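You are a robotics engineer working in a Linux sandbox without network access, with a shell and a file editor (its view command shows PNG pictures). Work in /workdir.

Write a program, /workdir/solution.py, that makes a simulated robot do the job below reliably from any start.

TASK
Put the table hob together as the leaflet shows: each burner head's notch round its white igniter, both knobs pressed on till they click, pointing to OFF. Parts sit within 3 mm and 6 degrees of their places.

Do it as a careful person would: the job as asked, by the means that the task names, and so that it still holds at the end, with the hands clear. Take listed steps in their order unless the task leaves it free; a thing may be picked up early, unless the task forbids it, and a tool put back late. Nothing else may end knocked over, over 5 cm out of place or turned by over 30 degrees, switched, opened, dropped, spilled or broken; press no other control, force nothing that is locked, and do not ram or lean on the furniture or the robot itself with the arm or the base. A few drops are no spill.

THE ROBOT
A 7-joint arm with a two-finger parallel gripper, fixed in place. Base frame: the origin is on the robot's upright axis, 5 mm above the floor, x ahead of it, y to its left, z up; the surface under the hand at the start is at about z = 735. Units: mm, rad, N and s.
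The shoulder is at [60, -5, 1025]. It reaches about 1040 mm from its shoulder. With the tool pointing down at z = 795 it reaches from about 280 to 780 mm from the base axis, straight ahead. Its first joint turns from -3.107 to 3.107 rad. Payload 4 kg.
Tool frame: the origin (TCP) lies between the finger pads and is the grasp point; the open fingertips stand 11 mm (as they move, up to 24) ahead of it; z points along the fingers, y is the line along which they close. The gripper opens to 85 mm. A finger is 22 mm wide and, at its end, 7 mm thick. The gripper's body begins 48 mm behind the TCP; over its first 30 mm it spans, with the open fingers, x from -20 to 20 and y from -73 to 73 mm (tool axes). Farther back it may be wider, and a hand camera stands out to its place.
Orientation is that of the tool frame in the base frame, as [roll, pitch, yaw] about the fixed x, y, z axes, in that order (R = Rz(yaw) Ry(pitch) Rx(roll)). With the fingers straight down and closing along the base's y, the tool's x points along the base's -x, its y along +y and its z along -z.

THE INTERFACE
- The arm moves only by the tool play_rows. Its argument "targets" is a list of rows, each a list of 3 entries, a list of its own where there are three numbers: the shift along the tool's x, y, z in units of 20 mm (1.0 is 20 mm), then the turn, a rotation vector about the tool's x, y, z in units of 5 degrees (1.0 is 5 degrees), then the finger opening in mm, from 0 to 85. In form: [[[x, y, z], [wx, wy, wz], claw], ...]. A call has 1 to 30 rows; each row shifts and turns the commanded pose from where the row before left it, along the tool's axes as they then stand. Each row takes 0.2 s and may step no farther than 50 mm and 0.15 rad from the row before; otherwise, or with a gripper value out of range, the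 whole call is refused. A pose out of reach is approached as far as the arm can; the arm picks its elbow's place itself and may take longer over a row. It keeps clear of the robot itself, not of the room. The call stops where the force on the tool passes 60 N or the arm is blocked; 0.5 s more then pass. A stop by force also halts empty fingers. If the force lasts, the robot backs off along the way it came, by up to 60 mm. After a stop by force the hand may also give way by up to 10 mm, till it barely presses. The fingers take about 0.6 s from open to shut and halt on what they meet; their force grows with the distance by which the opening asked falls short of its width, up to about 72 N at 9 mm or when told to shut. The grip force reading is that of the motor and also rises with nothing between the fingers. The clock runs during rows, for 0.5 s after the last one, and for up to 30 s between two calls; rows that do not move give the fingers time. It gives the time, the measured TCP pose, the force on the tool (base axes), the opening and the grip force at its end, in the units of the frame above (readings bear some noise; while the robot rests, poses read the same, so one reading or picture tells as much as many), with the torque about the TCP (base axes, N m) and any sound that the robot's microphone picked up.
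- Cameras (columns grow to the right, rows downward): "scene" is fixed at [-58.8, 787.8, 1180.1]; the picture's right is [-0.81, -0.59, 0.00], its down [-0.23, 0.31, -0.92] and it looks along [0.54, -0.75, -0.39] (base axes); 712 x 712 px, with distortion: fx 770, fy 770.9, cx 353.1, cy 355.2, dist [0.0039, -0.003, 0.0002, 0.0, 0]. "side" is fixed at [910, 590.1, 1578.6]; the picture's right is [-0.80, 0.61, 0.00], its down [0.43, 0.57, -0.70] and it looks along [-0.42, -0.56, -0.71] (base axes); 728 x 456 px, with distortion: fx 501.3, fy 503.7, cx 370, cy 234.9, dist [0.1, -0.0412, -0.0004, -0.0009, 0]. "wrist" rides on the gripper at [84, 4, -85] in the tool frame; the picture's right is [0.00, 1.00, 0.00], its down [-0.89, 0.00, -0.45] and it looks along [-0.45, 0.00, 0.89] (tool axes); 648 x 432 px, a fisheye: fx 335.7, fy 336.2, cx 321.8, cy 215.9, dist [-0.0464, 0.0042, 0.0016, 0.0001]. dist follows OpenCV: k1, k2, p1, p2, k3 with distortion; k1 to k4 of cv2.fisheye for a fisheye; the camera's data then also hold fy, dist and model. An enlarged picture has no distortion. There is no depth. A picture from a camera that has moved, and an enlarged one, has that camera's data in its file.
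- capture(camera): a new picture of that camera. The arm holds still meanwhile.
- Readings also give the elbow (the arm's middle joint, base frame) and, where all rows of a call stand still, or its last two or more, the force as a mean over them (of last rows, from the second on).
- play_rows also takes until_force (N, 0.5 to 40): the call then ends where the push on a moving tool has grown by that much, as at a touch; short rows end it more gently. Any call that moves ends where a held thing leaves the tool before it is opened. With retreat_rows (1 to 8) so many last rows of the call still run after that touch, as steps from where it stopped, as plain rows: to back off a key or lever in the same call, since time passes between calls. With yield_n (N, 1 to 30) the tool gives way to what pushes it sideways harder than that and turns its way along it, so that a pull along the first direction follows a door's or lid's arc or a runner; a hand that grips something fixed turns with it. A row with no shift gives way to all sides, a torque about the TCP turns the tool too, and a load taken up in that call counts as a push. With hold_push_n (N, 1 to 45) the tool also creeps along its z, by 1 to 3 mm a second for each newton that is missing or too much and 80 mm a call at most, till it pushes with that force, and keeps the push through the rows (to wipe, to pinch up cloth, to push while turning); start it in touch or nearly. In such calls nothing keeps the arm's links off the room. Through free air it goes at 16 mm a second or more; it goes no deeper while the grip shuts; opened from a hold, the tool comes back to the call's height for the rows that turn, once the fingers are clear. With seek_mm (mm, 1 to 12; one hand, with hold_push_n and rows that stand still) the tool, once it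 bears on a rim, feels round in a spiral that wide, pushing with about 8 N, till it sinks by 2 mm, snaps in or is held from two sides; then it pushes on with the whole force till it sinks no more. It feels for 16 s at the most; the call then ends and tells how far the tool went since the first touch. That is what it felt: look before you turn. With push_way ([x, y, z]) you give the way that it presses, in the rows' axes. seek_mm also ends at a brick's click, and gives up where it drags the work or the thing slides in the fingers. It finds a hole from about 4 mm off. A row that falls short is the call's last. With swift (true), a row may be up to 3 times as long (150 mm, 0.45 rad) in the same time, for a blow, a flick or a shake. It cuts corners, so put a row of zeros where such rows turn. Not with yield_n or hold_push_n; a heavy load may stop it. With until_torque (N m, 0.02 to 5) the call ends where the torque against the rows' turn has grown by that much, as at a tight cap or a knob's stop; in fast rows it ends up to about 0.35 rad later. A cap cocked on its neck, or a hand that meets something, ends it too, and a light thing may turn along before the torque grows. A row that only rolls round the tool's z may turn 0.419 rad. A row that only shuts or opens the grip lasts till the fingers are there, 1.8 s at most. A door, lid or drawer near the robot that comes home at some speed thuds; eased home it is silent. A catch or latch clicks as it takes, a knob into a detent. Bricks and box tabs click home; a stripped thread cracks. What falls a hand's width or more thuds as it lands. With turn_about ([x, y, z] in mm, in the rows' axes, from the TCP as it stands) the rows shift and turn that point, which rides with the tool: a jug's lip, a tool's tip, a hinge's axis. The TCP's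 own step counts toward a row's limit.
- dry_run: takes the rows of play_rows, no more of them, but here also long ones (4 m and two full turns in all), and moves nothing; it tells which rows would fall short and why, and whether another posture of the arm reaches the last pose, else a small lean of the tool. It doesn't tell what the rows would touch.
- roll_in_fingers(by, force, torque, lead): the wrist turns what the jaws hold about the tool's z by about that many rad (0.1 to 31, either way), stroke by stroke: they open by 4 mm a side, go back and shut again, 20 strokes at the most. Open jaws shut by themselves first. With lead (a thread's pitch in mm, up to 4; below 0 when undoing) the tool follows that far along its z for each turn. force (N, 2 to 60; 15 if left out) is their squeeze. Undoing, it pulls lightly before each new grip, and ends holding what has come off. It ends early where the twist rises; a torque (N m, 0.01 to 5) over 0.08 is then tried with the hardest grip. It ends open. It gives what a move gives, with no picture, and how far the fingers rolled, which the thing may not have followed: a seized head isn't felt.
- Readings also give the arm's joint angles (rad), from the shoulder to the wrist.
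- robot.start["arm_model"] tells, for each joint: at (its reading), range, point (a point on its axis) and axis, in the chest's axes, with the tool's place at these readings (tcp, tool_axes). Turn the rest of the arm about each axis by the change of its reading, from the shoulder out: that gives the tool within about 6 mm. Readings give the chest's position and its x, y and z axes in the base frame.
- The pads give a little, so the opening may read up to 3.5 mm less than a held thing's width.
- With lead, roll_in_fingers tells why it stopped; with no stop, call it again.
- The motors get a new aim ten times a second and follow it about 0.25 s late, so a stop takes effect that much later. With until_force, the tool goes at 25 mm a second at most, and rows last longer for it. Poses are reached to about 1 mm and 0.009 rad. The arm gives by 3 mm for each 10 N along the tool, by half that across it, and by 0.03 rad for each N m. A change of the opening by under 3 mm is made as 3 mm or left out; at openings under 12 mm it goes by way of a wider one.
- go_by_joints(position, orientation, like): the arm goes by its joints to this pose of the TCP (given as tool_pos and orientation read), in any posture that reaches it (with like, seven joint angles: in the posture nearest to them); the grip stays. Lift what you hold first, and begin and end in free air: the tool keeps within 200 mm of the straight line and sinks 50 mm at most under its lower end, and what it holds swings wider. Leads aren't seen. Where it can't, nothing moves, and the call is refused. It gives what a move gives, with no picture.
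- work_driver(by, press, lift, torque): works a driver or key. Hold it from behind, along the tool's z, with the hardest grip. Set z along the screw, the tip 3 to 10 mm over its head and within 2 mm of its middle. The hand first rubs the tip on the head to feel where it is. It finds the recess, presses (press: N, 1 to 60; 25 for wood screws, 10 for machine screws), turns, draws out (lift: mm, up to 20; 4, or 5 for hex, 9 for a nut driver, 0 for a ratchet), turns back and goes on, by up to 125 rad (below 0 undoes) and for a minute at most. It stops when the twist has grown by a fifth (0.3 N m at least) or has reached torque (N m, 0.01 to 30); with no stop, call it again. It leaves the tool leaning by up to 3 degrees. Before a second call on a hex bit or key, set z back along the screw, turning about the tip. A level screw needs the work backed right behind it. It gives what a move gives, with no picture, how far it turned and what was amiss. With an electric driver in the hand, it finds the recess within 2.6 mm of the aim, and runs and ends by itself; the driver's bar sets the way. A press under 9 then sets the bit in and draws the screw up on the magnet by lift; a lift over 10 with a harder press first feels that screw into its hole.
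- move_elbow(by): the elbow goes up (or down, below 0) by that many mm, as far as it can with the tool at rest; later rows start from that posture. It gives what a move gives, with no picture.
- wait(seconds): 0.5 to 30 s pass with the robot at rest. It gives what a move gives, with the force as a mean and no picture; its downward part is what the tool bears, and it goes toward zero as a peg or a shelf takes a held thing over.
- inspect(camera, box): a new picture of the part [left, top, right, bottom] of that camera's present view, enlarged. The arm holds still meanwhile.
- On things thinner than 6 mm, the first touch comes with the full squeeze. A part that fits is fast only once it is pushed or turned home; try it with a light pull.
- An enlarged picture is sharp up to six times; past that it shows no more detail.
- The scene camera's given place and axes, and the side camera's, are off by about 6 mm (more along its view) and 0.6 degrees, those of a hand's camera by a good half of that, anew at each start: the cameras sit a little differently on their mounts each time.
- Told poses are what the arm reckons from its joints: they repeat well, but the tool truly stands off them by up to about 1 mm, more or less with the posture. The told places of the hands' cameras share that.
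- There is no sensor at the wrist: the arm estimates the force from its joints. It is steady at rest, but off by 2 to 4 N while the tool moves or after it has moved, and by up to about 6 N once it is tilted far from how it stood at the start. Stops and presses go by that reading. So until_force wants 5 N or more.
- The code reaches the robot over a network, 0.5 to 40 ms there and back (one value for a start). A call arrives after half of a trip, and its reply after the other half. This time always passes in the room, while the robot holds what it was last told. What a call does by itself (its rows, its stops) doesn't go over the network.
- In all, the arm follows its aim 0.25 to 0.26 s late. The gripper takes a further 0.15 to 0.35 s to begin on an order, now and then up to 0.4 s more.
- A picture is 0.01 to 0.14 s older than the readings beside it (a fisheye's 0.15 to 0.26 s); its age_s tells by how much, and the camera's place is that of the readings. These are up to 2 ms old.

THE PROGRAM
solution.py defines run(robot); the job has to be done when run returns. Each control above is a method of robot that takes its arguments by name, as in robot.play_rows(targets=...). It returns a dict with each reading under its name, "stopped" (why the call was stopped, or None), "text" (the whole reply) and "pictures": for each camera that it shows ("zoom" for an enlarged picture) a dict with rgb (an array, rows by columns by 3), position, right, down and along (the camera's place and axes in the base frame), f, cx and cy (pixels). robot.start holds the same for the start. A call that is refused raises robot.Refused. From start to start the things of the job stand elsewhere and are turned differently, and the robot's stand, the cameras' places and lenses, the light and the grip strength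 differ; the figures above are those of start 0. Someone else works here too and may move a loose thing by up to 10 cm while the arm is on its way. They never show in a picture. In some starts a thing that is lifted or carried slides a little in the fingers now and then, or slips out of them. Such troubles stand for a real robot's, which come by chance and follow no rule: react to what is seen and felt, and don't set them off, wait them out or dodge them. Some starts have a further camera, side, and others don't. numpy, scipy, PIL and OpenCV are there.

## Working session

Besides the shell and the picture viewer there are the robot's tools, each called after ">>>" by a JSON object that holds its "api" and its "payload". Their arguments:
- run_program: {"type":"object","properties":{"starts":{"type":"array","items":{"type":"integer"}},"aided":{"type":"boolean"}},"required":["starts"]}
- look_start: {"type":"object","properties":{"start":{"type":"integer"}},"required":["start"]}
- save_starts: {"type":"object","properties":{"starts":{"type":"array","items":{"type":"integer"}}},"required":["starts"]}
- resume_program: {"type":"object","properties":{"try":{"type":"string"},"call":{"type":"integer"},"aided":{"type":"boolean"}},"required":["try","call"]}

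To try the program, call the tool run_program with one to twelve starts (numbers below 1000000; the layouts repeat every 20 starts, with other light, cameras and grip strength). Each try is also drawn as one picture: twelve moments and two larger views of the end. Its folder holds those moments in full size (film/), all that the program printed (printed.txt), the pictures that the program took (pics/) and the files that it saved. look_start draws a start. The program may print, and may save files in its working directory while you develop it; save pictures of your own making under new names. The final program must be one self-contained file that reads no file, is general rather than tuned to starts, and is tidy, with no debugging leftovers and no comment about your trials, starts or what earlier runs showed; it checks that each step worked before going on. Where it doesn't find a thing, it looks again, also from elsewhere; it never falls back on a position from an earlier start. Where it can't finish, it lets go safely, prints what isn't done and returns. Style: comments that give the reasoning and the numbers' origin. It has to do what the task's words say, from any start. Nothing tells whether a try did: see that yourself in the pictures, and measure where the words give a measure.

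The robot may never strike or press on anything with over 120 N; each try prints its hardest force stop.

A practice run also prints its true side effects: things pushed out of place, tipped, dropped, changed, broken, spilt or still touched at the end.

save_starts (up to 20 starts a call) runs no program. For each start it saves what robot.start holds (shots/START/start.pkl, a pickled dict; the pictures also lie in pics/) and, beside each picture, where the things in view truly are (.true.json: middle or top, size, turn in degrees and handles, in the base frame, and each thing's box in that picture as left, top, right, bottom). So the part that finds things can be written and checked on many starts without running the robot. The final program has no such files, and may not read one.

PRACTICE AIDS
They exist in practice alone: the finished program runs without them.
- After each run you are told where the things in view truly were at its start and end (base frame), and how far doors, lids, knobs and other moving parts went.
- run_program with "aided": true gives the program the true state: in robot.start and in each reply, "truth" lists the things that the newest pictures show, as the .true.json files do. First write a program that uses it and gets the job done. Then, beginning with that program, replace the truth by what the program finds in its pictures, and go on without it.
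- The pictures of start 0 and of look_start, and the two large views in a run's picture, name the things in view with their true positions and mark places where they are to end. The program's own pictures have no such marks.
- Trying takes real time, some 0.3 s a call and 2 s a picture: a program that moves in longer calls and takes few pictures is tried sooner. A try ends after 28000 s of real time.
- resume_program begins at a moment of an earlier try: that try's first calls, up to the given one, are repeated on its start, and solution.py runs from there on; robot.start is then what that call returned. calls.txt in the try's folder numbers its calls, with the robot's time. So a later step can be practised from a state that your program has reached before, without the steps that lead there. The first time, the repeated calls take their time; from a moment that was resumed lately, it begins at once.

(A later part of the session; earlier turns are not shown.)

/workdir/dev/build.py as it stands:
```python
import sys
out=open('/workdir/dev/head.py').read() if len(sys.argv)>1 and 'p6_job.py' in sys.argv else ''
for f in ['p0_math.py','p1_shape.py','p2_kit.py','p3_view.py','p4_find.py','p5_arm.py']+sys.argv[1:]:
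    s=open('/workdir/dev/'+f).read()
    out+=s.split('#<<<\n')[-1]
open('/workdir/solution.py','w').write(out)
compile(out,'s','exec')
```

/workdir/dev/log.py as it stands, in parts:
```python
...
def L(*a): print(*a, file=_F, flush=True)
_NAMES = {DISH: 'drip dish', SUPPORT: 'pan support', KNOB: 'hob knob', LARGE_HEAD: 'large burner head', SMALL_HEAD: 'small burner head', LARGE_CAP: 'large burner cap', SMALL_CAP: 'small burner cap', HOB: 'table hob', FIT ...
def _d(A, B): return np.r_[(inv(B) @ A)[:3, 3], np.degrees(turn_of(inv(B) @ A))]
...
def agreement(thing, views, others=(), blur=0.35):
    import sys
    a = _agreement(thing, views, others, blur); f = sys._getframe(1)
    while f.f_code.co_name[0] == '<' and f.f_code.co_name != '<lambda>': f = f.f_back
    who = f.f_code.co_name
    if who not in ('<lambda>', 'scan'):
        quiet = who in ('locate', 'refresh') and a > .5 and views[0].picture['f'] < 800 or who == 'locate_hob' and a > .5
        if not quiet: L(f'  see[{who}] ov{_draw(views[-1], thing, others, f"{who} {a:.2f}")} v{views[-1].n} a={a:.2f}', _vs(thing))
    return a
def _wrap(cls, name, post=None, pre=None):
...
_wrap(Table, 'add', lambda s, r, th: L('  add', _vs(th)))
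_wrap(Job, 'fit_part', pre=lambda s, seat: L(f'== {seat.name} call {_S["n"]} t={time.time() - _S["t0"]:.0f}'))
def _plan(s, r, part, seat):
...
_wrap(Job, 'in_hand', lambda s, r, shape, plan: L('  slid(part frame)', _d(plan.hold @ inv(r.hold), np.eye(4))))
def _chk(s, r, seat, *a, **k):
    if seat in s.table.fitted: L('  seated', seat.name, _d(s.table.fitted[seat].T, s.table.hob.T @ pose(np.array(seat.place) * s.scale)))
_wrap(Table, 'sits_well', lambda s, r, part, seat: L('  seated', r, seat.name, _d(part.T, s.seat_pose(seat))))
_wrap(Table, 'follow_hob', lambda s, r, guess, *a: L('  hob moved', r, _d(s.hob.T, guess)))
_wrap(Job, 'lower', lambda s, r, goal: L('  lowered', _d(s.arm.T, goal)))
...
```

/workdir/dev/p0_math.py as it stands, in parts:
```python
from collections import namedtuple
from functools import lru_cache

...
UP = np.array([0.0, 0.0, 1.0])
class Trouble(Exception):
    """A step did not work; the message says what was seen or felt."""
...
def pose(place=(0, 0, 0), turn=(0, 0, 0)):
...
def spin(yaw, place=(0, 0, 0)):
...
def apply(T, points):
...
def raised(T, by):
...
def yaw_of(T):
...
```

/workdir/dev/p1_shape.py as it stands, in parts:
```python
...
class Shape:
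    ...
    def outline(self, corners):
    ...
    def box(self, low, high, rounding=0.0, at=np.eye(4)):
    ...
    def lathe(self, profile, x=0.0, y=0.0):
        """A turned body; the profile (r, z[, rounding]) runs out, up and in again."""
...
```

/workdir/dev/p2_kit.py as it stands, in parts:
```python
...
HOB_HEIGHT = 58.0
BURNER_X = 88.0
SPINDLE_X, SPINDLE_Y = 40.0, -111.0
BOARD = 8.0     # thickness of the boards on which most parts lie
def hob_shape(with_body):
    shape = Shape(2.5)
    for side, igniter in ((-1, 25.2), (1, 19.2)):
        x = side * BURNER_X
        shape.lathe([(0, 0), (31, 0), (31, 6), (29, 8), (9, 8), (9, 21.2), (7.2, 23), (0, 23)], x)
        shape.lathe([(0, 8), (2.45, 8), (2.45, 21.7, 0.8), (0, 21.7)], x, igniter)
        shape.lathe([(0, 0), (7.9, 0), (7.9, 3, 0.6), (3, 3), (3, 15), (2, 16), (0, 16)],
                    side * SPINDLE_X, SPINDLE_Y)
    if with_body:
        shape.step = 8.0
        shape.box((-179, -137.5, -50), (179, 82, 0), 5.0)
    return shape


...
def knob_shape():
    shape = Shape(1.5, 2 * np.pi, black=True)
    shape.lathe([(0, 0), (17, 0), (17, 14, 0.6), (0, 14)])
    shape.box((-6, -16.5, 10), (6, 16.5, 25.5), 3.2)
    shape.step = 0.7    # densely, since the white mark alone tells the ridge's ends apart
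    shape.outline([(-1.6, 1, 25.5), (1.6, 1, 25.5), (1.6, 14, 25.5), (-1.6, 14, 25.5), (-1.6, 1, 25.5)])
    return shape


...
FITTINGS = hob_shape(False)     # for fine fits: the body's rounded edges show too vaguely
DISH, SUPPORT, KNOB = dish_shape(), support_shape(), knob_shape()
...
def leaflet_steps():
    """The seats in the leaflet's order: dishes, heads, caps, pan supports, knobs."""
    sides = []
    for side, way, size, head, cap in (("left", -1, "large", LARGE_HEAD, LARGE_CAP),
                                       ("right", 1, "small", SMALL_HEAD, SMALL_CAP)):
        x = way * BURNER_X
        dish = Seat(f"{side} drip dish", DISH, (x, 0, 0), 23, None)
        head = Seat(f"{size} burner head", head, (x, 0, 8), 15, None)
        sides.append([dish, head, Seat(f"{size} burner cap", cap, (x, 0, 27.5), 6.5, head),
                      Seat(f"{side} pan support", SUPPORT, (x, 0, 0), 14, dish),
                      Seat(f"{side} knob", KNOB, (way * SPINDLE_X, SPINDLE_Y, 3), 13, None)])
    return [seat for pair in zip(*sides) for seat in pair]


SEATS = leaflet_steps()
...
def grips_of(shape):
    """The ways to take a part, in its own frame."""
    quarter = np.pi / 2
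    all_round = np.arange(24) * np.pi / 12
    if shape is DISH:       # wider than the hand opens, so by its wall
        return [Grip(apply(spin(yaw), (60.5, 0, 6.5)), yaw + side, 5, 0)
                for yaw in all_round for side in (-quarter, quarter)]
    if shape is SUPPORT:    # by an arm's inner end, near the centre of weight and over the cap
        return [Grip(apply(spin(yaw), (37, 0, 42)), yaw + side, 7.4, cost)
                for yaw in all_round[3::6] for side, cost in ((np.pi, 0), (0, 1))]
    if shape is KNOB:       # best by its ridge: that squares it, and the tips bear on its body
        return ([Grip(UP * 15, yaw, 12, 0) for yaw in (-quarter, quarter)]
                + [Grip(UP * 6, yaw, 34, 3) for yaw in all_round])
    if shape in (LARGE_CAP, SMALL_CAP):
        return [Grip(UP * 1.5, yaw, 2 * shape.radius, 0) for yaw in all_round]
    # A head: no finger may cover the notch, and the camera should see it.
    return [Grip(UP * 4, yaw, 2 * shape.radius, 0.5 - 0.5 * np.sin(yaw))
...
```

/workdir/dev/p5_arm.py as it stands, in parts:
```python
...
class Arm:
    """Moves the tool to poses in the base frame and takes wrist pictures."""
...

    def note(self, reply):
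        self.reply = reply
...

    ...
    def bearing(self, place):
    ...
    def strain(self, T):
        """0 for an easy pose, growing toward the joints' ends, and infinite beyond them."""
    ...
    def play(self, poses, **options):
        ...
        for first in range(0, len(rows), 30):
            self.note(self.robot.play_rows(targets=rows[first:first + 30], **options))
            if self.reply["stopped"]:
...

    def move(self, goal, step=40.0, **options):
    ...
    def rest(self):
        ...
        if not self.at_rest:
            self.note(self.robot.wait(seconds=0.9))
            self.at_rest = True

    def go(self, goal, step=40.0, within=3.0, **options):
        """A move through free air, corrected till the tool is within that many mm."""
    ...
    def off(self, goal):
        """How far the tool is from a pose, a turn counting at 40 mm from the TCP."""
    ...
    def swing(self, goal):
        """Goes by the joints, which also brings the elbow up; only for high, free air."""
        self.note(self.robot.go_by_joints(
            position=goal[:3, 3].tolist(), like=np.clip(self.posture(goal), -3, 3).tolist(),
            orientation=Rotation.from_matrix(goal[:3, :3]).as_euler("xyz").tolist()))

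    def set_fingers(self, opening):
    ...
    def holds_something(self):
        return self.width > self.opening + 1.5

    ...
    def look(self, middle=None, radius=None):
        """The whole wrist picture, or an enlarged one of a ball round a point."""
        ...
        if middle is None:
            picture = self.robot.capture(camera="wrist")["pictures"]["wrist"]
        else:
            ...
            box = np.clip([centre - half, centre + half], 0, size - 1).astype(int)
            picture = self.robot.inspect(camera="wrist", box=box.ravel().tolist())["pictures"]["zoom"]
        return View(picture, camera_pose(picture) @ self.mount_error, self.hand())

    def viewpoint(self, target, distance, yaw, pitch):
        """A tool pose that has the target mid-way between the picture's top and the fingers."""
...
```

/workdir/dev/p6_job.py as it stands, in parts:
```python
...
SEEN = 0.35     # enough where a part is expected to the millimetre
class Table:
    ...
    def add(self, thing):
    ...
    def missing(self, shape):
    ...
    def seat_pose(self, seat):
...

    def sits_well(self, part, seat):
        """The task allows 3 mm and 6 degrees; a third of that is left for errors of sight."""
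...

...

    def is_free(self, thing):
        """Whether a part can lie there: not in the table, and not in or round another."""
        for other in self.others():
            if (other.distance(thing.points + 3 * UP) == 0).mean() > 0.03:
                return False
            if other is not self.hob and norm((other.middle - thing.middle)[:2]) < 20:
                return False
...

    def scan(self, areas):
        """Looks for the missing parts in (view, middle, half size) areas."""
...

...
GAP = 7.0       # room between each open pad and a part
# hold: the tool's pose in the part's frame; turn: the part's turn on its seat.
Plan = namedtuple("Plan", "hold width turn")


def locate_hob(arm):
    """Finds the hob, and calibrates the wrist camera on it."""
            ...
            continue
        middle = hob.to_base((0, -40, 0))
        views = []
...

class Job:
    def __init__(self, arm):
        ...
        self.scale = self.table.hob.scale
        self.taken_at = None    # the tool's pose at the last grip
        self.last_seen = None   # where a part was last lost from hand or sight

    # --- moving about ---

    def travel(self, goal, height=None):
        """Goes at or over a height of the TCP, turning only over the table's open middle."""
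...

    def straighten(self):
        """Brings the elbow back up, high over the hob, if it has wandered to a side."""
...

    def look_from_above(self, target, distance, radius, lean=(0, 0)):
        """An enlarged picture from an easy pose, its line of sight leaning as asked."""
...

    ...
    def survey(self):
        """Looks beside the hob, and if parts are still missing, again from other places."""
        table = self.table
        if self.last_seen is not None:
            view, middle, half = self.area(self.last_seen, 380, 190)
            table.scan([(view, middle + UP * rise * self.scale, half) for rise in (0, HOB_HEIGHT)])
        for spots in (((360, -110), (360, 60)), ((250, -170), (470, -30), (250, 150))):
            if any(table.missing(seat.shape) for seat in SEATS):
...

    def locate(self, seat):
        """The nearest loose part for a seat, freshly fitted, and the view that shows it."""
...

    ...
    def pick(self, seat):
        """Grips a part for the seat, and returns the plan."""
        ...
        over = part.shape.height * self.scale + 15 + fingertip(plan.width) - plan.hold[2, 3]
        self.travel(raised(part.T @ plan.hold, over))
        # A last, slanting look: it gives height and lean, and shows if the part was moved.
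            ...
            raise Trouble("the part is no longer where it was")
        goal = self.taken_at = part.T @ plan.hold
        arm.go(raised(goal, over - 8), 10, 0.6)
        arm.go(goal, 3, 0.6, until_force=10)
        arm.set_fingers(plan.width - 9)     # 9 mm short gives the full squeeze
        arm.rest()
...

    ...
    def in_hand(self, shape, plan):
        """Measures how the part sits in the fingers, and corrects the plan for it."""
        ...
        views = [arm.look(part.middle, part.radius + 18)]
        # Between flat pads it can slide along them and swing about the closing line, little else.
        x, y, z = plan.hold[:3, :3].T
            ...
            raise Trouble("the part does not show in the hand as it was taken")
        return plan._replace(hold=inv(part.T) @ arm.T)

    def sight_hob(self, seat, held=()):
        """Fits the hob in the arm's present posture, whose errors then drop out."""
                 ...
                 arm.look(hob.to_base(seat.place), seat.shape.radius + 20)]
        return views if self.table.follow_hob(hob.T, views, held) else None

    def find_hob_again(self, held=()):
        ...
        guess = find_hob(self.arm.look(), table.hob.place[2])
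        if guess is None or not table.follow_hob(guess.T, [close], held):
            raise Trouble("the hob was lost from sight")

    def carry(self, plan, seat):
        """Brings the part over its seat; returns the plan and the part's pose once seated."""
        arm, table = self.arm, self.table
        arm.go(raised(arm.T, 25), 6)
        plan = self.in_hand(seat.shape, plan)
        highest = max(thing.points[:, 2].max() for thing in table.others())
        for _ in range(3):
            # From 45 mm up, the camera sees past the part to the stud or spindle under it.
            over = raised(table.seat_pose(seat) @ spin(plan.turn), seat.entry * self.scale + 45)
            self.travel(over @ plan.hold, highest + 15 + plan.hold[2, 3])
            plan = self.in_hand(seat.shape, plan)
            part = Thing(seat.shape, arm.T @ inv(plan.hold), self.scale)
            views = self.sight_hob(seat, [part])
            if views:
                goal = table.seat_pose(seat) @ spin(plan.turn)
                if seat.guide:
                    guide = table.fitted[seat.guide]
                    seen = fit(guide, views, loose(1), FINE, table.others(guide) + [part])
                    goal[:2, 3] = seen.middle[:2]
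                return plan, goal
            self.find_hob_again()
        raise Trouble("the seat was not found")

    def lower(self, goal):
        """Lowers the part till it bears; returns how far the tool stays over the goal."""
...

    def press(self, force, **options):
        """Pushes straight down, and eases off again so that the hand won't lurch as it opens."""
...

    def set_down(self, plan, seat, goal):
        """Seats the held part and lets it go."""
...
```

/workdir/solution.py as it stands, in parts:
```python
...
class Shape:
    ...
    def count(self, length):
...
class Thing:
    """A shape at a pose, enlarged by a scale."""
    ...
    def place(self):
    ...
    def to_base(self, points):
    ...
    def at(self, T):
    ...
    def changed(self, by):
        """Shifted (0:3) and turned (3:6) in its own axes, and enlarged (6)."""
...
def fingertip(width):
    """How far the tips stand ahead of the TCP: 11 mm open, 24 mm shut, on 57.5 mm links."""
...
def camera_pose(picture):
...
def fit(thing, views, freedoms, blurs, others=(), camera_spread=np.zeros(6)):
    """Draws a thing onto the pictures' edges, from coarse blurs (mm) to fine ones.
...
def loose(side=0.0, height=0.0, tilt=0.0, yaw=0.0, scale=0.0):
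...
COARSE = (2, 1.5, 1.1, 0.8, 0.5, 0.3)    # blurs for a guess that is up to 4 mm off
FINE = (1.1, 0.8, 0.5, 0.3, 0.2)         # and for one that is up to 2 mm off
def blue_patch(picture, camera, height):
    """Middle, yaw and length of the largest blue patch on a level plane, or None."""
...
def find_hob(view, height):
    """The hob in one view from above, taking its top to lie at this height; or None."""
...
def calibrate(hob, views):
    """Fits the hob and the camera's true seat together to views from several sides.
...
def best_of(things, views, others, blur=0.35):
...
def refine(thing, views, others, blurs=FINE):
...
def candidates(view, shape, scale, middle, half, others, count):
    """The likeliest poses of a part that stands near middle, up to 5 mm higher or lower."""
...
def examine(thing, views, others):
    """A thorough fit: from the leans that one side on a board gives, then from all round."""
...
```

View /workdir/pics/o.jpg

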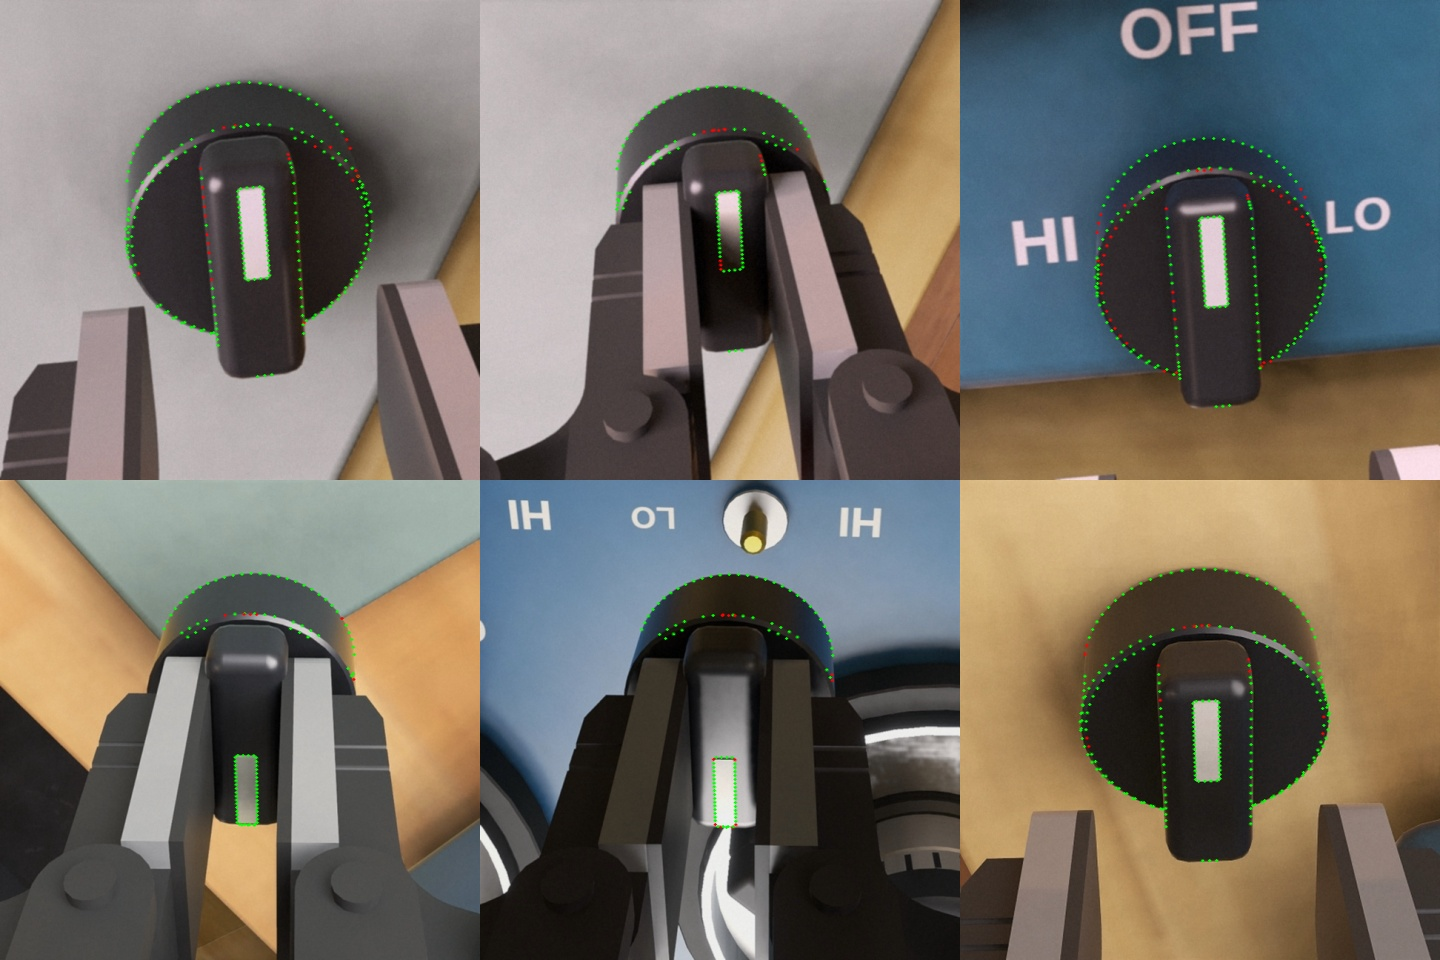

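```bash
cd /workdir/dev; python3 - <<'EOF'
s=open('p2_kit.py').read()
a=s.index("    shape.lathe([(0, 0), (17, 0)"); b=s.index("    return shape",a)
s=s[:a]+"""    shape.lathe([(0, 0), (17, 0), (17, 13.4), (16.4, 14), (0, 14)])
    shape.box((-5.9, -16.5, 10), (5.9, 16.5, 24.9), 3.4)
    shape.step = 0.7    # densely, since the white mark alone tells the ridge's ends apart
    mark = [(x, y, 24.9) for x, y in ((-1.6, 0.8), (1.6, 0.8), (1.6, 14.3), (-1.6, 14.3))]
    shape.outline(mark + mark[:1])
"""+s[b:]
open('p2_kit.py','w').write(s)
EOF
python3 t12.py; sed -i 's/(17, 13.4), (16.4, 14), (0, 14)/(17, 14, 0.6), (0, 14)/' p2_kit.py; python3 t12.py
```

```text
010_start5 122 0.84 0.85 0.78 0.76 [-0.03  0.13  0.83] [-0.27  0.09  1.23]
010_start5 123 0.83 0.84 0.77 0.78 [ 0.07 -0.22 -0.82] [-0.35 -0.18 -0.05]
010_start5 126 0.86 0.86 0.79 0.79 [ 0.46 -0.01 -1.06] [-0.13  0.04  0.06]
010_start5 138 0.85 0.85 0.78 0.76 [0.67 0.06 0.14] [0.43 0.13 0.57]
010_start5 139 0.80 0.82 0.72 0.75 [ 0.29  0.07 -0.77] [-0.35  0.13  0.49]
010_start5 142 0.82 0.84 0.74 0.75 [ 1.01 -0.46 -1.38] [ 0.41 -0.45 -0.18]
010_start0 107 0.92 0.92 0.89 0.87 [0.19 0.89 0.66] [0.22 0.85 0.59]
010_start0 108 0.82 0.85 0.78 0.71 [-0.49 -0.75 -0.  ] [-1.43 -0.79  1.16]
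010_start0 111 0.84 0.84 0.79 0.79 [-0.31 -0.11  0.63] [-0.33 -0.1   0.66]
010_start0 117 0.88 0.90 0.84 0.73 [ 1.36  0.52 -0.69] [0.6  0.53 0.2 ]
010_start0 118 0.85 0.85 0.79 0.79 [-0.9  -0.72  0.15] [-0.94 -0.71  0.21]
010_start0 121 0.84 0.84 0.79 0.67 [-0.93 -0.35  0.14] [-1.71 -0.37  1.07]
010_start3 103 0.93 0.93 0.88 0.88 [-0.57 -0.98  0.42] [-0.57 -0.98  0.42]
010_start3 104 0.91 0.91 0.85 0.85 [-0.77  0.04  0.37] [-0.77  0.04  0.37]
010_start3 107 0.91 0.92 0.87 0.88 [-1.47 -0.67  0.4 ] [-1.67 -0.68  0.8 ]
010_start3 113 0.84 0.84 0.78 0.78 [-1.37  0.39  1.03] [-1.37  0.39  1.03]
010_start3 114 0.92 0.92 0.87 0.87 [-0.41 -0.47  0.33] [-0.41 -0.47  0.33]
010_start3 117 0.92 0.92 0.89 0.89 [-1.2  -0.94  0.59] [-1.2  -0.94  0.59]
010_start5 122 0.87 0.88 0.80 0.82 [0.05 0.11 0.68] [-0.28  0.13  1.21]
010_start5 123 0.85 0.85 0.80 0.79 [ 0.12 -0.22 -0.89] [-0.44 -0.16  0.08]
010_start5 126 0.85 0.88 0.79 0.80 [ 0.63 -0.04 -1.31] [-0.04  0.04 -0.11]
010_start5 138 0.88 0.89 0.81 0.77 [0.71 0.07 0.06] [0.37 0.13 0.65]
010_start5 139 0.82 0.84 0.77 0.74 [ 0.54  0.05 -1.14] [-0.24  0.08  0.28]
010_start5 142 0.85 0.87 0.78 0.75 [ 1.23 -0.49 -1.72] [ 0.45 -0.38 -0.29]
010_start0 107 0.92 0.92 0.89 0.86 [0.11 0.89 0.75] [0.19 0.85 0.63]
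010_start0 108 0.82 0.84 0.77 0.74 [-0.54 -0.75  0.05] [-1.02 -0.78  0.64]
010_start0 111 0.82 0.82 0.76 0.76 [-0.38 -0.12  0.7 ] [-0.38 -0.12  0.7 ]
010_start0 117 0.89 0.90 0.84 0.81 [ 1.31  0.53 -0.67] [ 0.95  0.52 -0.11]
010_start0 118 0.86 0.86 0.78 0.78 [-0.99 -0.73  0.26] [-0.99 -0.73  0.26]
010_start0 121 0.83 0.84 0.78 0.72 [-0.97 -0.36  0.2 ] [-1.31 -0.37  0.63]
010_start3 103 0.96 0.96 0.91 0.91 [-0.58 -0.98  0.44] [-0.58 -0.98  0.44]
010_start3 104 0.94 0.94 0.88 0.88 [-0.83  0.04  0.49] [-0.83  0.04  0.49]
010_start3 107 0.92 0.95 0.87 0.90 [-1.37 -0.67  0.2 ] [-1.72 -0.67  0.86]
010_start3 113 0.91 0.91 0.83 0.84 [-1.4   0.41  1.03] [-1.51  0.4   1.22]
010_start3 114 0.93 0.93 0.87 0.88 [-0.47 -0.46  0.4 ] [-0.53 -0.47  0.5 ]
010_start3 117 0.93 0.93 0.89 0.89 [-1.25 -0.94  0.64] [-1.25 -0.94  0.64]
```

```bash
cd /workdir/runs; for s in 0 3 5; do echo == $s; grep -E '^==|follow_hob|hob moved|lowered' 010_start$s/log.txt | python3 -c "
import sys,re,numpy as np
o='';yaw=0
for l in sys.stdin:
    if l[0]=='=': o+='\n'+l[3:20]
    elif 'follow' in l: o+=' | '+re.search(r'a=(\S+)',l)[1]+' '+re.search(r'\[([^\]]*\d[^\]]*)\]',l)[1]
    elif 'lowered' in l: o+=' LOW '+l.split('[')[1].split()[2]
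    else:
        v=np.array(re.findall(r'-?\d+\.?\d*',l),float); yaw+=v[5]; o+=' %.1f°'%yaw
print(o)"; done
```

```text
== 0

left drip dish ca | 0.70 468.2 -19.6 799.1 0.0° LOW -0.1 | 0.70 468.  -19.9 799.2 0.1°
right drip dish c | 0.68 468.4 -20.2 799.3 0.0° LOW -0.5 | 0.71 468.1 -20.2 799.2 0.0°
large burner head | 0.68 468.5 -20.  799.3 0.1° LOW -0.5 | 0.60 468.4 -19.7 799.4 0.1°
small burner head | 0.65 468.4 -20.  798.9 0.1° LOW -0.6 | 0.56 468.3 -20.  799.1 0.1°
large burner cap 
large burner cap  | 0.58 468.8 -19.8 799.5 0.2° LOW -0.1 | 0.57 468.7 -19.7 799.6 0.2°
small burner cap  | 0.60 468.8 -20.5 799.3 -0.2° LOW -0.8 | 0.59 468.5 -20.3 799.8 -0.2°
left pan support  | 0.55 468.8 -19.9 799.3 -0.1° LOW 0. | 0.55 468.9 -19.6 799.  -0.1°
right pan support | 0.59 468.1 -20.6 799.4 0.0° LOW 0.6 | 0.60 468.2 -20.4 799.5 0.0°
left knob call 44 | 0.64 468.1 -19.8 799.4 0.0° LOW -0.9 | 0.57 468.  -19.9 799.6 -0.1°
right knob call 5 | 0.64 467.9 -20.4 799.6 0.0° LOW -10. | 0.52 467.6 -20.  799.6 -0.3°
== 3

left drip dish ca | 0.72 510.2 148.2 816.4 0.0° LOW -0.4 | 0.67 510.1 148.3 816.  0.0°
right drip dish c | 0.64 510.4 147.8 816.1 0.0° LOW -0.5 | 0.73 510.5 148.  816.5 0.1°
large burner head | 0.66 509.9 148.3 816.4 0.1° LOW 0.2 | 0.62 509.8 148.2 816.3 0.1°
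small burner head | 0.64 510.8 148.2 816.3 0.0° LOW -0.4 | 0.64 510.9 148.1 816.3 0.0°
large burner cap  | 0.53 509.8 147.7 816.3 0.1° LOW -0.5 | 0.57 509.9 147.8 816.4 0.0°
small burner cap  | 0.55 510.7 148.2 816.8 0.1° LOW -0.6 | 0.53 510.4 148.  817.4 0.2°
left pan support  | 0.57 510.4 147.8 817.  0.1° LOW 1. | 0.60 510.2 147.9 816.9 0.1°
right pan support | 0.55 510.  148.2 817.5 0.1° LOW 0.7 | 0.53 510.1 148.5 817.5 0.0°
left knob call 41 | 0.60 510.  147.3 816.3 0.0° LOW -3.1 | 0.63 509.8 147.  816.2 0.2°
right knob call 4 | 0.57 509.7 148.1 816.4 0.3° LOW -10.7 | 0.58 509.5 147.7 816.1 -0.2°
== 5

left drip dish ca | 0.61 471.9 230.9 814.5 0.1° LOW -0.6 | 0.62 471.6 230.9 814.8 0.1°
right drip dish c
right drip dish c | 0.62 471.8 231.2 814.9 0.1° LOW -0.5 | 0.61 471.9 231.  814.9 0.0°
large burner head | 0.60 471.7 230.7 814.7 0.1° LOW -0.9 | 0.56 471.5 230.6 814.6 0.1°
small burner head | 0.60 471.9 230.9 814.8 0.0° LOW -0.5 | 0.60 472.  231.  814.7 0.0°
large burner cap 
large burner cap  | 0.48 471.7 230.9 814.7 0.1° LOW -0.8 | 0.49 471.7 230.7 814.5 0.0°
small burner cap  | 0.57 472.  230.9 814.7 0.1° LOW -0.8 | 0.59 471.9 231.  814.7 0.1°
left pan support  | 0.47 471.1 232.2 816.  -0.3° LOW 0.6 | 0.51 472.1 231.3 815.6 -0.3°
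right pan support | 0.54 472.8 231.  816.4 -0.1° LOW 1.5 | 0.58 472.9 231.  816.5 -0.0°
left knob call 51 | 0.47 471.9 230.9 815.7 0.2° LOW -2.7 | 0.52 471.6 230.9 815.7 0.1°
right knob call 5 | 0.46 472.3 231.3 816.2 0.3° LOW -2.9 | 0.56 471.5 231.5 816.2 -0.4°
right knob call 6
right knob call 7
right knob call 7
```

```bash
cd /workdir/runs; for s in 0 3; do tail -48 010_start$s/log.txt | grep -E 'lowered|hold_push|TEXT|until_force.: 9' | sed "s/'push_way': \[[^]]*\]//" | cut -c1-190; done; grep -h -i "thud\|heard" 010_start*/log.txt | grep -v snap | cut -c1-100,300-600
```

```text
    #493 play_rows {'until_force': 9} z=831.5 F=[1.1, -1.9, 3.6] w=11.2 g=61.2  
  lowered [-0.2 -0.  -0.9 -0.1  0.1  0.1]
    #495 play_rows {'hold_push_n': 44, } z=830.0 F=[-5.7, -4.2, 43.7] w=11.2 g=61.0  {'heard': 'snap'}
    #496 play_rows {'hold_push_n': 3, } z=830.0 F=[1.6, -4.3, 2.0] w=11.2 g=60.8  
    #545 play_rows {'until_force': 9} z=840.4 F=[0.5, -1.2, -0.7] w=11.2 g=58.9 stopped in row 5: the force on the tool changed by as much as was asked; the commanded pose now lies on the ro
      TEXT []
  lowered [  0.1  -0.1 -10.   -0.   -0.2  -0.1]
    #547 play_rows {'hold_push_n': 10, , 'seek_mm': 3} z=831.7 F=[1.4, -0.9, -0.7] w=11.2 g=59.6 stopped in row 10: it sank and bears again, or is held from two sides; the commanded pose is 
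      TEXT []
    #548 play_rows {'hold_push_n': 3, } z=831.6 F=[0.7, -0.9, 1.9] w=11.2 g=58.9  
    #549 play_rows {'hold_push_n': 44, } z=830.2 F=[-6.9, 0.8, 45.2] w=11.2 g=59.0  {'heard': 'snap'}
    #550 play_rows {'hold_push_n': 3, } z=830.2 F=[0.8, -1.6, 2.6] w=11.2 g=59.2  
    #448 play_rows {'until_force': 9} z=851.4 F=[0.3, -0.2, 1.8] w=11.7 g=19.4 stopped in row 9: the force on the tool changed by as much as was asked; the commanded pose now lies on the row
      TEXT []
  lowered [-0.1  0.2 -3.1  0.  -0.2  0.3]
    #450 play_rows {'hold_push_n': 44, } z=848.3 F=[-7.8, -1.7, 45.0] w=11.7 g=19.5  {'heard': 'snap'}
    #451 play_rows {'hold_push_n': 3, } z=848.4 F=[0.2, 2.1, 1.0] w=11.7 g=19.7  
    #494 play_rows {'until_force': 9} z=858.3 F=[0.1, -1.6, 3.6] w=11.7 g=22.1 stopped in row 7: the force on the tool changed by as much as was asked; the commanded pose now lies on the row
      TEXT []
  lowered [  0.4  -0.2 -10.7   0.2   0.2   0.2]
    #496 play_rows {'hold_push_n': 10, , 'seek_mm': 3} z=848.6 F=[1.9, -1.8, 1.5] w=11.7 g=22.3 stopped in row 13: it sank and bears again, or is held from two sides; the commanded pose is n
      TEXT []
    #497 play_rows {'hold_push_n': 3, } z=848.6 F=[1.8, -1.7, 1.6] w=11.7 g=22.1  
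    #498 play_rows {'hold_push_n': 44, } z=846.6 F=[-8.9, -2.1, 43.9] w=11.7 g=22.1  {'heard': 'snap'}
    #499 play_rows {'hold_push_n': 3, } z=846.6 F=[1.1, -0.5, 2.1] w=11.7 g=22.1  
```

```bash
cd /workdir/dev; cp p6_job.py p6_old.txt; python3 - <<'EOF'
import re
def sub(f,a,b,n=1):
    s=open(f).read(); assert s.count(a)>=1,(f,a); open(f,'w').write(s.replace(a,b) if n==0 else s.replace(a,b,n))
def between(f,a,b,new):
    s=open(f).read(); i=s.index(a); j=s.index(b,i) if b else len(s); open(f,'w').write(s[:i]+new+s[j:])
open('ed.py','w').write('''def sub(f,a,b):
    s=open(f).read(); assert s.count(a)==1,(f,a,s.count(a)); open(f,'w').write(s.replace(a,b))
def between(f,a,b,new):
    s=open(f).read(); i=s.index(a); j=s.index(b,i) if b else len(s); open(f,'w').write(s[:i]+new+s[j:])
''')
sub('p0_math.py','from functools','from contextlib import suppress\nfrom functools')
A='p5_arm.py'
sub(A,'''    def note(self, reply):''','''    def call(self, control, **arguments):
        try:
            return getattr(self.robot, control)(**arguments)
        except self.robot.Refused as refusal:
            raise Trouble(f"the robot refused {control} ({refusal})") from refusal

    def note(self, reply):''')
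sub(A,'self.robot.play_rows(','self.call("play_rows", ')
sub(A,'self.robot.wait(','self.call("wait", ')
sub(A,'''self.robot.go_by_joints(
            position''','''self.call(
            "go_by_joints", position''')
sub(A,'self.robot.capture(','self.call("capture", ')
sub(A,'self.robot.inspect(','self.call("inspect", ')
K='p2_kit.py'
sub(K,'(60.5, 0, 6.5)','(60.5, 0, 5)')
sub(K,'SPINDLE_Y, 3), 13, None','SPINDLE_Y, 3), 13, None')
J='p6_job.py'
between(J,'    def sits_well','    def is_free','''    def mark_fitted(self, seat, views):
        """Whether the views show a seat's part where it belongs; if so, it is noted."""
        self.fitted.pop(seat, None)
        others, period = self.others(), seat.shape.period
        ideal = Thing(seat.shape, self.seat_pose(seat), self.hob.scale)
        level = fit(ideal, views, loose(2, 1, 0, 0.05 * bool(period)), COARSE, others)
        # One view tells a lean poorly, so a lean counts only where it fits clearly better.
        leaning = refine(level, views, others, COARSE)
        shown = agreement(level, views, others) > max(SEEN, agreement(leaning, views, others) - 0.15)
        error = inv(ideal.T) @ level.T
        # The task allows 3 mm and 6 degrees; a little is left for errors of sight.
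        if shown and norm(error[:3, 3]) < 2.7 and abs(yaw_of(error)) < np.radians(5):
            self.fitted[seat] = level
        return seat in self.fitted

    def follow_hob(self, guess, views, freedoms, held=()):
        """Fits the hob anew and moves the fitted parts with it; False if it isn't there."""
        def carried(T):
            return {seat: part.at(T @ inv(self.hob.T) @ part.T) for seat, part in self.fitted.items()}

        others = [*carried(guess).values(), *held]
        seen = fit(Thing(FITTINGS, guess, self.hob.scale), views, freedoms, COARSE, others)
        if agreement(seen, views, others) < SEEN:
            return False
        self.fitted, self.hob = carried(seen.T), self.hob.at(seen.T)
        return True

    def overlap(self, thing):
        """The largest share of a thing's edges that would lie in the table or in another thing."""
        points = thing.points + 3 * UP
        return max([np.mean(points[:, 2] < self.top - 5)]
                   + [np.mean(other.distance(points) == 0) for other in self.others()])

''')
between(J,'    def is_free','    def scan','''    def is_free(self, thing):
        """Whether a part can lie there: not in anything, and not round another part."""
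        return self.overlap(thing) < 0.03 and all(norm((other.middle - thing.middle)[:2]) > 20
                                                  for other in self.others(self.hob))

''')
between(J,'def locate_hob','class Job','''def measure_hob(arm, spot):
    """Looks for the hob round a spot on its top's level, and calibrates the wrist camera on it."""
    arm.swing(arm.viewpoint(spot, 400, arm.bearing(spot), 0.2))
    view = arm.look()
    hob = find_hob(view, spot[2])
    if hob is None or agreement(hob, [view]) < SEEN:
        raise Trouble("no hob shows there")
    middle = hob.to_base(HOB_MIDDLE)
    views = []
    # Near and far, left and right: that tells the camera's seat and the hob's size apart.
    for distance, yaw, pitch in ((400, 0, 0.2), (200, 0, 0.25), (260, 1.7, -0.3),
                                 (220, 0, -0.2), (260, -1.7, -0.3)):
        arm.go(arm.viewpoint(middle, distance, arm.bearing(middle) + yaw, pitch))
        views.append(arm.look(middle, 0.55 * distance))
        views += [arm.look(hob.to_base((x, 0, 10)), 65) for x in (-BURNER_X, BURNER_X)]
    hob = calibrate(hob, views)
    if min(agreement(hob, views[first:first + 3]) for first in range(0, len(views), 3)) < SEEN:
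        raise Trouble("the views of the hob disagree")
    arm.mount_error = inv(camera_pose(views[0].picture)) @ views[0].camera
    return hob


def locate_hob(arm):
    """Tries where the first pictures show something blue, then ahead and to both sides."""
    height = 735 + HOB_HEIGHT   # the table is told to lie at about z = 735
    patches = [blue_patch(picture, camera_pose(picture), height)
               for picture in arm.robot.start["pictures"].values()]
    spots = [patch[0] for patch in patches if patch]
    spots += [apply(spin(bearing), (480, 0, height)) for bearing in (0, 0.6, -0.6)]
    for spot in spots:
        if arm.strain(arm.viewpoint(spot, 400, arm.bearing(spot), 0.2)) < 10:
            with suppress(Trouble):
                return measure_hob(arm, spot)
    raise Trouble("the hob was not found")


''')
sub(K,'BURNER_X = 88.0\n','HOB_MIDDLE = (0, -40, 0)    # of its burners and spindles\nBURNER_X = 88.0\n')
sub(J,'to_base((0, -40, 0))','to_base(HOB_MIDDLE)',0)
sub(J,'''        self.last_seen = None   # where a part was last lost from hand or sight
''','''        self.carry_height = None    # of the TCP, so that the held part clears everything
''')
between(J,'    def travel','        way = [','''    def travel(self, goal):
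        """Goes over everything, turning only over the table's open middle."""
        arm, hob = self.arm, self.table.hob
        # Fitted pan supports stand 115 mm high, and the fingertips up to 24 mm under the TCP.
        height = self.carry_height if arm.holds_something() else self.table.top + 175
''')
between(J,'        if self.last_seen is not None','        for spots in','')
sub(J,'''    def locate(self, seat):''','''    def hunt(self, shape, place):
        """Looks from two sides for a part that went astray: it may lie on anything, and lean."""
        table = self.table
        middle = np.append(place[:2], table.top + 40)
        views = [self.look_from_above(middle, 330, 180, side * table.hob.T[:2, 0]) for side in (0.25, -0.25)]
        others = table.others()
        found = [refine(thing, views, others, (4, 3) + COARSE) for view in views for rise in range(-36, 70, 16)
                 for thing in candidates(view, shape, self.scale, middle + UP * rise, 180, others, 3)]
        found = [thing for thing in found if table.overlap(thing) < 0.15
                 and all(norm(thing.middle - other.middle) > 10 for other in others if other.shape is shape)]
        if found:
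            part = examine(best_of(found, views, others), views, others)
            if min(agreement(part, [view], others) for view in views) > 0.4:
                table.add(part)

    def locate(self, seat):''')
sub(J,'''        self.travel(raised(part.T @ plan.hold, over))''','''        self.travel(part.T @ raised(plan.hold, over))''')
sub(J,'''        arm.go(raised(goal, over - 8), 10, 0.6)''','''        highest = max(thing.points[:, 2].max() for thing in table.others())
        self.carry_height = highest + 20 + plan.hold[2, 3]
        arm.go(part.T @ raised(plan.hold, over - 8), 10, 0.6)''')
between(J,'        # Between flat pads','        return plan._replace','''        # Between flat pads it can slide along them and swing about the closing line;
        # once it hangs by little, it also sags.
        x, y, z = plan.hold[:3, :3].T
        tips = apply(plan.hold, UP * (fingertip(plan.width) - 5))
        freedoms = np.array([(*shift, 0, 0, 0, 0) for shift in (2 * x, 0.5 * y, 2 * z)]
                            + [(*np.cross(tips, turn), *turn, 0) for turn in (0.015 * x, 0.05 * y, 0.015 * z)])
        slid = best_of([fit(part.changed(slide * freedoms[2] + sag * freedoms[3]), views, 2 * freedoms,
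                            (3,) + COARSE, others) for slide in (0, 1.5, 3) for sag in (-5, 0, 5)], views, others)
        part = fit(part, views, freedoms, FINE, others)
        if agreement(slid, views, others) > agreement(part, views, others) + 0.04:
            part = slid
        if agreement(part, views, others) < SEEN:
            raise Trouble("the part does not show in the hand as it was taken")
''')
sub(J,'''        return views if self.table.follow_hob(hob.T, views, held) else None''','''        return views if self.table.follow_hob(hob.T, views, loose(3), held) else None''')
sub(J,'''table.follow_hob(guess.T, [close], held)''','''table.follow_hob(guess.T, [close], loose(3, 0, 0, 0.003), held)''')
between(J,'    def carry','    def lower','''    def carry(self, plan, seat):
        """Brings the part over its seat; returns the plan and the part's pose once seated."""
        arm, table = self.arm, self.table
        arm.go(raised(arm.T, 25), 6)
        plan = self.in_hand(seat.shape, plan)
        for _ in range(3):
            # From 45 mm up, the camera sees past the part to the stud or spindle under it.
            over = raised(table.seat_pose(seat) @ spin(plan.turn), seat.entry * self.scale + 45)
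            self.travel(over @ plan.hold)
            plan = self.in_hand(seat.shape, plan)
            part = Thing(seat.shape, arm.T @ inv(plan.hold), self.scale)
            views = self.sight_hob(seat, [part])
            if views:
                # The close view alone gives the last tenths of a millimetre.
                guide = table.fitted[seat.guide] if seat.guide else Thing(FITTINGS, table.hob.T, self.scale)
                seen = fit(guide, views[1:], loose(0.7), FINE, table.others(guide, table.hob) + [part])
                goal = table.seat_pose(seat) @ spin(plan.turn)
                goal[:2, 3] = (seen.middle if seat.guide else seen.to_base(seat.place))[:2]
                return plan, goal
            self.find_hob_again()
        raise Trouble("the seat was not found")

''')
between(J,'    def set_down',None,'''    def push_home(self, shape, seated):
        """Whether the part went onto its seat, the tool ending at the given pose."""
        arm = self.arm
        slack = 6 if shape is KNOB else 1.8     # a knob's spring bears from 3 mm over its seat
        if self.lower(seated) > slack and arm.holds_something():
            self.press(10, seek_mm=3)           # it bears on a rim: feel for the way in
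        entered = arm.holds_something() and arm.T[2, 3] - seated[2, 3] < slack
        if entered and shape is KNOB:
            self.press(44)                      # push fits take up to 36 N; the reading errs by 4
            return "snap" in arm.heard or "click" in arm.heard
        return entered

    def set_down(self, plan, seat, goal):
        """Seats the held part and lets it go."""
        arm, entry = self.arm, seat.entry * self.scale
        arm.heard = ""
        for _ in range(3):
            arm.go(raised(goal, entry + 9) @ plan.hold, 8, until_force=15)
            plan = self.in_hand(seat.shape, plan)
            arm.go(raised(goal, entry + 3) @ plan.hold, 5, 0.4)
            if self.push_home(seat.shape, goal @ plan.hold):
                arm.set_fingers(plan.width + 2 * GAP)
                arm.go(raised(arm.T, 60), 10)
                return
        raise Trouble("the part would not go home")

    def shows_fitted(self, seat):
        middle = apply(self.table.seat_pose(seat), UP * seat.shape.height / 2)
        return self.table.mark_fitted(seat, [self.arm.look(middle, seat.shape.radius + 20)])

    def check(self, seat):
        """Whether a part sits as the task asks: seen from here, or in doubt from two more sides."""
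        if self.shows_fitted(seat):
            return True
        self.find_hob_again()
        T = self.table.seat_pose(seat)
        views = [self.look_from_above(T[:3, 3], 230, seat.shape.radius + 30, side * T[:2, 0])
                 for side in (0.35, -0.35)]
        return self.table.mark_fitted(seat, views)

    # --- the whole job ---

    def let_go(self):
        """Sets a held part down, if it can where it was taken from, and lifts the hand clear."""
        arm = self.arm
        if arm.holds_something() and arm.off(self.taken_at) > 5:
            with suppress(Trouble):
                self.travel(raised(self.taken_at, 25))
            if arm.holds_something():
                self.lower(raised(arm.T, self.taken_at[2, 3] - arm.T[2, 3]))
        arm.set_fingers(arm.width + 2 * GAP)
        arm.move(raised(arm.T, 60), 10)

    def fit_part(self, seat):
        for _ in range(5):
            try:
                self.straighten()
                plan, goal = self.carry(self.pick(seat), seat)
                self.set_down(plan, seat, goal)
                if self.check(seat):
                    return
                print(f"{seat.name}: the part does not sit right")
            except Trouble as trouble:
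                print(f"{seat.name}: {trouble}")
                self.let_go()
            if self.table.missing(seat.shape):
                self.hunt(seat.shape, self.arm.T[:3, 3])
        raise Trouble(f"the {seat.name} could not be fitted")

    def run(self):
        table = self.table
        self.survey()
        for seat in SEATS:
            self.fit_part(seat)
        # What lies on top could still have been brushed; the rest is held by its seat.
        for seat in [seat for seat in SEATS if seat.shape in (SUPPORT, KNOB)]:
            self.withdraw()
            if not self.check(seat):
                self.hunt(seat.shape, table.seat_pose(seat)[:3, 3])
                self.fit_part(seat)
        self.withdraw()


def run(robot):
    job = None
    try:
        job = Job(Arm(robot))
        job.run()
        print("The hob is put together.")
    except Trouble as trouble:
        left = [seat.name for seat in SEATS if job is None or seat not in job.table.fitted]
        print(f"Stopped, as {trouble}. Not fitted: {', '.join(left) or 'nothing'}.")
''')
between(J,'    def straighten','    def look_from_above','''    def withdraw(self):
        """Takes the hand high over the hob, and returns that pose."""
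        middle = self.table.hob.to_base(HOB_MIDDLE)
        above = self.arm.viewpoint(middle, 400, self.arm.bearing(middle), 0.2)
        self.travel(above)
        return above

    def straighten(self):
        """Brings the elbow back up if it has wandered to a side."""
        if abs(self.arm.angles[2]) > 1.0:
            self.arm.swing(self.withdraw())

''')
G='log.py'
between(G,'def _chk',"_wrap(Table, 'follow_hob'",'''_wrap(Table, 'mark_fitted', lambda s, r, seat, views: L('  seated', r, seat.name, _d(s.fitted[seat].T, s.seat_pose(seat)) if r else ''))
_wrap(Job, 'hunt', pre=lambda s, shape, place: L(f'  HUNT v{len(_S["views"])} call {_S["n"]}', place), post=lambda s, r, shape, place: L('  TRUE', [(t['centre'], t['tilt']) for t in _S['truth'] if t['name'] == _NAMES[shape]]))
_wrap(Job, 'carry', lambda s, r, plan, seat: L('  goal shift', (r[1] - s.table.seat_pose(seat))[:2, 3]))
''')
sub(G,"or who == 'locate_hob' and a > .5","or who == 'measure_hob' and a > .5 or who == 'in_hand' and 'slid' in __import__('linecache').getline(f.f_code.co_filename, f.f_lineno)")
sub(G,"_wrap(Job, 'fit_part',","_wrap(Job, 'pick',")
EOF
python3 build.py p6_job.py log.py; python3 -m pyflakes ../solution.py 2>&1 | head
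```

```text
python3.13: No module named pyflakes
```

```bash
cd /workdir/dev; python3 - <<'EOF'
from ed import *
J='p6_job.py'
sub('p5_arm.py','self.opening + 1.5','self.opening + 0.8')
between(J,'        self.taken_at = None ','\n    # --- moving','''        self.load = None    # while the fingers are shut on a part
''')
sub(J,'''Plan = namedtuple("Plan", "hold width turn")
''','''Plan = namedtuple("Plan", "hold width turn")
# taken_at: the tool's pose at the grip; height: the TCP's, for the part to clear everything.
Load = namedtuple("Load", "taken_at height")
''')
sub(J,'self.carry_height if arm.holds_something() else','self.load.height if self.load else')
between(J,'        goal = self.taken_at','        arm.set_fingers(plan.width - 9)','''        arm.go(part.T @ raised(plan.hold, over - 8), 10, 0.6)
        arm.go(part.T @ plan.hold, 3, 0.6, until_force=10)
        highest = max(thing.points[:, 2].max() for thing in table.others())
        self.load = Load(arm.T, highest + 20 + plan.hold[2, 3])
''')
sub(J,'''                arm.set_fingers(plan.width + 2 * GAP)
                arm.go(raised(arm.T, 60), 10)
                return
''','''                return self.release()
''')
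sub(J,'''    def set_down(self''','''    def release(self):
        """Opens the fingers, no wider than needed, and lifts the hand clear."""
        arm, self.load = self.arm, None
        arm.set_fingers(arm.width + 2 * GAP)
        arm.move(raised(arm.T, 60), 10)

    def set_down(self''')
between(J,'    def let_go','    def fit_part','''    def let_go(self):
        """Sets a held part down, if it can where it was taken from."""
        arm, load = self.arm, self.load
        if load and arm.holds_something() and arm.off(load.taken_at) > 5:
            with suppress(Trouble):
                self.travel(raised(load.taken_at, 25))
            if arm.holds_something():
                self.lower(raised(arm.T, load.taken_at[2, 3] - arm.T[2, 3]))
        self.release()

''')
EOF
grep -n "def pick" -A32 p6_job.py; python3 build.py p6_job.py log.py
```

```text
294:    def pick(self, seat):
295-        """Grips a part for the seat, and returns the plan."""
296-        arm, table = self.arm, self.table
297-        part, top_view = self.locate(seat)
298-        plan = self.plan(part, seat)
299-        arm.set_fingers(plan.width + 2 * GAP)
300-        over = part.shape.height * self.scale + 15 + fingertip(plan.width) - plan.hold[2, 3]
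301-        self.travel(part.T @ raised(plan.hold, over))
302-        # A last, slanting look: it gives height and lean, and shows if the part was moved.
303-        table.loose.remove(part)
304-        views = [top_view, arm.look(part.middle, part.radius + 15)]
305-        part = examine(part, views, table.others())
306-        if min(agreement(part, [view], table.others()) for view in views) < SEEN:
307-            raise Trouble("the part is no longer where it was")
308-        arm.go(part.T @ raised(plan.hold, over - 8), 10, 0.6)
309-        arm.go(part.T @ plan.hold, 3, 0.6, until_force=10)
310-        highest = max(thing.points[:, 2].max() for thing in table.others())
311-        self.load = Load(arm.T, highest + 20 + plan.hold[2, 3])
312-        arm.set_fingers(plan.width - 9)     # 9 mm short gives the full squeeze
313-        arm.rest()
314-        if not -3.6 < arm.width - plan.width < 2:
315-            raise Trouble(f"the grip is {arm.width:.1f} mm wide, not {plan.width:.1f}")
316-        return plan
317-
318-    # --- placing ---
319-
320-    def in_hand(self, shape, plan):
321-        """Measures how the part sits in the fingers, and corrects the plan for it."""
322-        arm, others = self.arm, self.table.others()
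323-        arm.rest()
324-        if not arm.holds_something():
325-            raise Trouble("the part slipped out")
326-        part = Thing(shape, arm.T @ inv(plan.hold), self.scale)
```

```bash
cd /workdir/dev; python3 - <<'EOF'
from ed import *
J='p6_job.py'
sub(J,'''        arm.go(part.T @ plan.hold, 3, 0.6, until_force=10)
''','''        with suppress(Trouble):     # the tips may well touch down at the very end
            arm.go(part.T @ plan.hold, 3, 0.6, until_force=10)
        if arm.off(part.T @ plan.hold) > 3:
            raise Trouble("the fingers did not get down to the part")
''')
EOF
python3 build.py p6_job.py log.py
cat > rep.py <<'EOF'
import sys,glob,re,numpy as np
for d in sorted(glob.glob('/workdir/runs/'+sys.argv[1]+'_start*'),key=lambda s:int(s.split('start')[1])):
    try: Ls=open(d+'/log.txt').read().split('\n')
    except: continue
    num=lambda l:np.array(re.findall(r'-?\d+\.?\d*',l[l.rindex('['):]),float)
    low=[-num(l)[2] for l in Ls if 'lowered' in l]; se=[np.linalg.norm(num(l)[:3]) for l in Ls if 'seated True' in l]
    am={}
    for l in Ls:
        m=re.match(r'  see\[(\w+)\] ov(\d+) \S+ a=(\S+)',l)
        if m and float(m[3])>.2: am.setdefault(m[1],[]).append((float(m[3]),int(m[2])))
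    cr=[max(map(float,l.split('crowd')[1].split())) for l in Ls if 'crowd' in l and 'plan' in l]
    print('##',d.split('/')[-1],[l for l in Ls if l[:3]=='end'][:1].__repr__()[:10],'n',len(se),'seat max %.1f'%max(se+[0]),'low',[float(x) for x in low if abs(x)>1.4],'crowd',max(cr+[0]),'tw',sum('play_rows twist' in l for l in Ls),' '.join(f'{k[:4]} {min(v)[0]}@{min(v)[1]}' for k,v in am.items()))
    for i,l in enumerate(Ls):
        if l[:2]=='!!' and 'put together' not in l or 'HUNT' in l or 'TRUE' in l or 'seated False' in l or 'moved False' in l or 'see[hunt]' in l and 'see[hunt]' not in Ls[i-1] or 'Error' in l: print('   ',i,l[:125])
EOF
```

```text
(no output)
```

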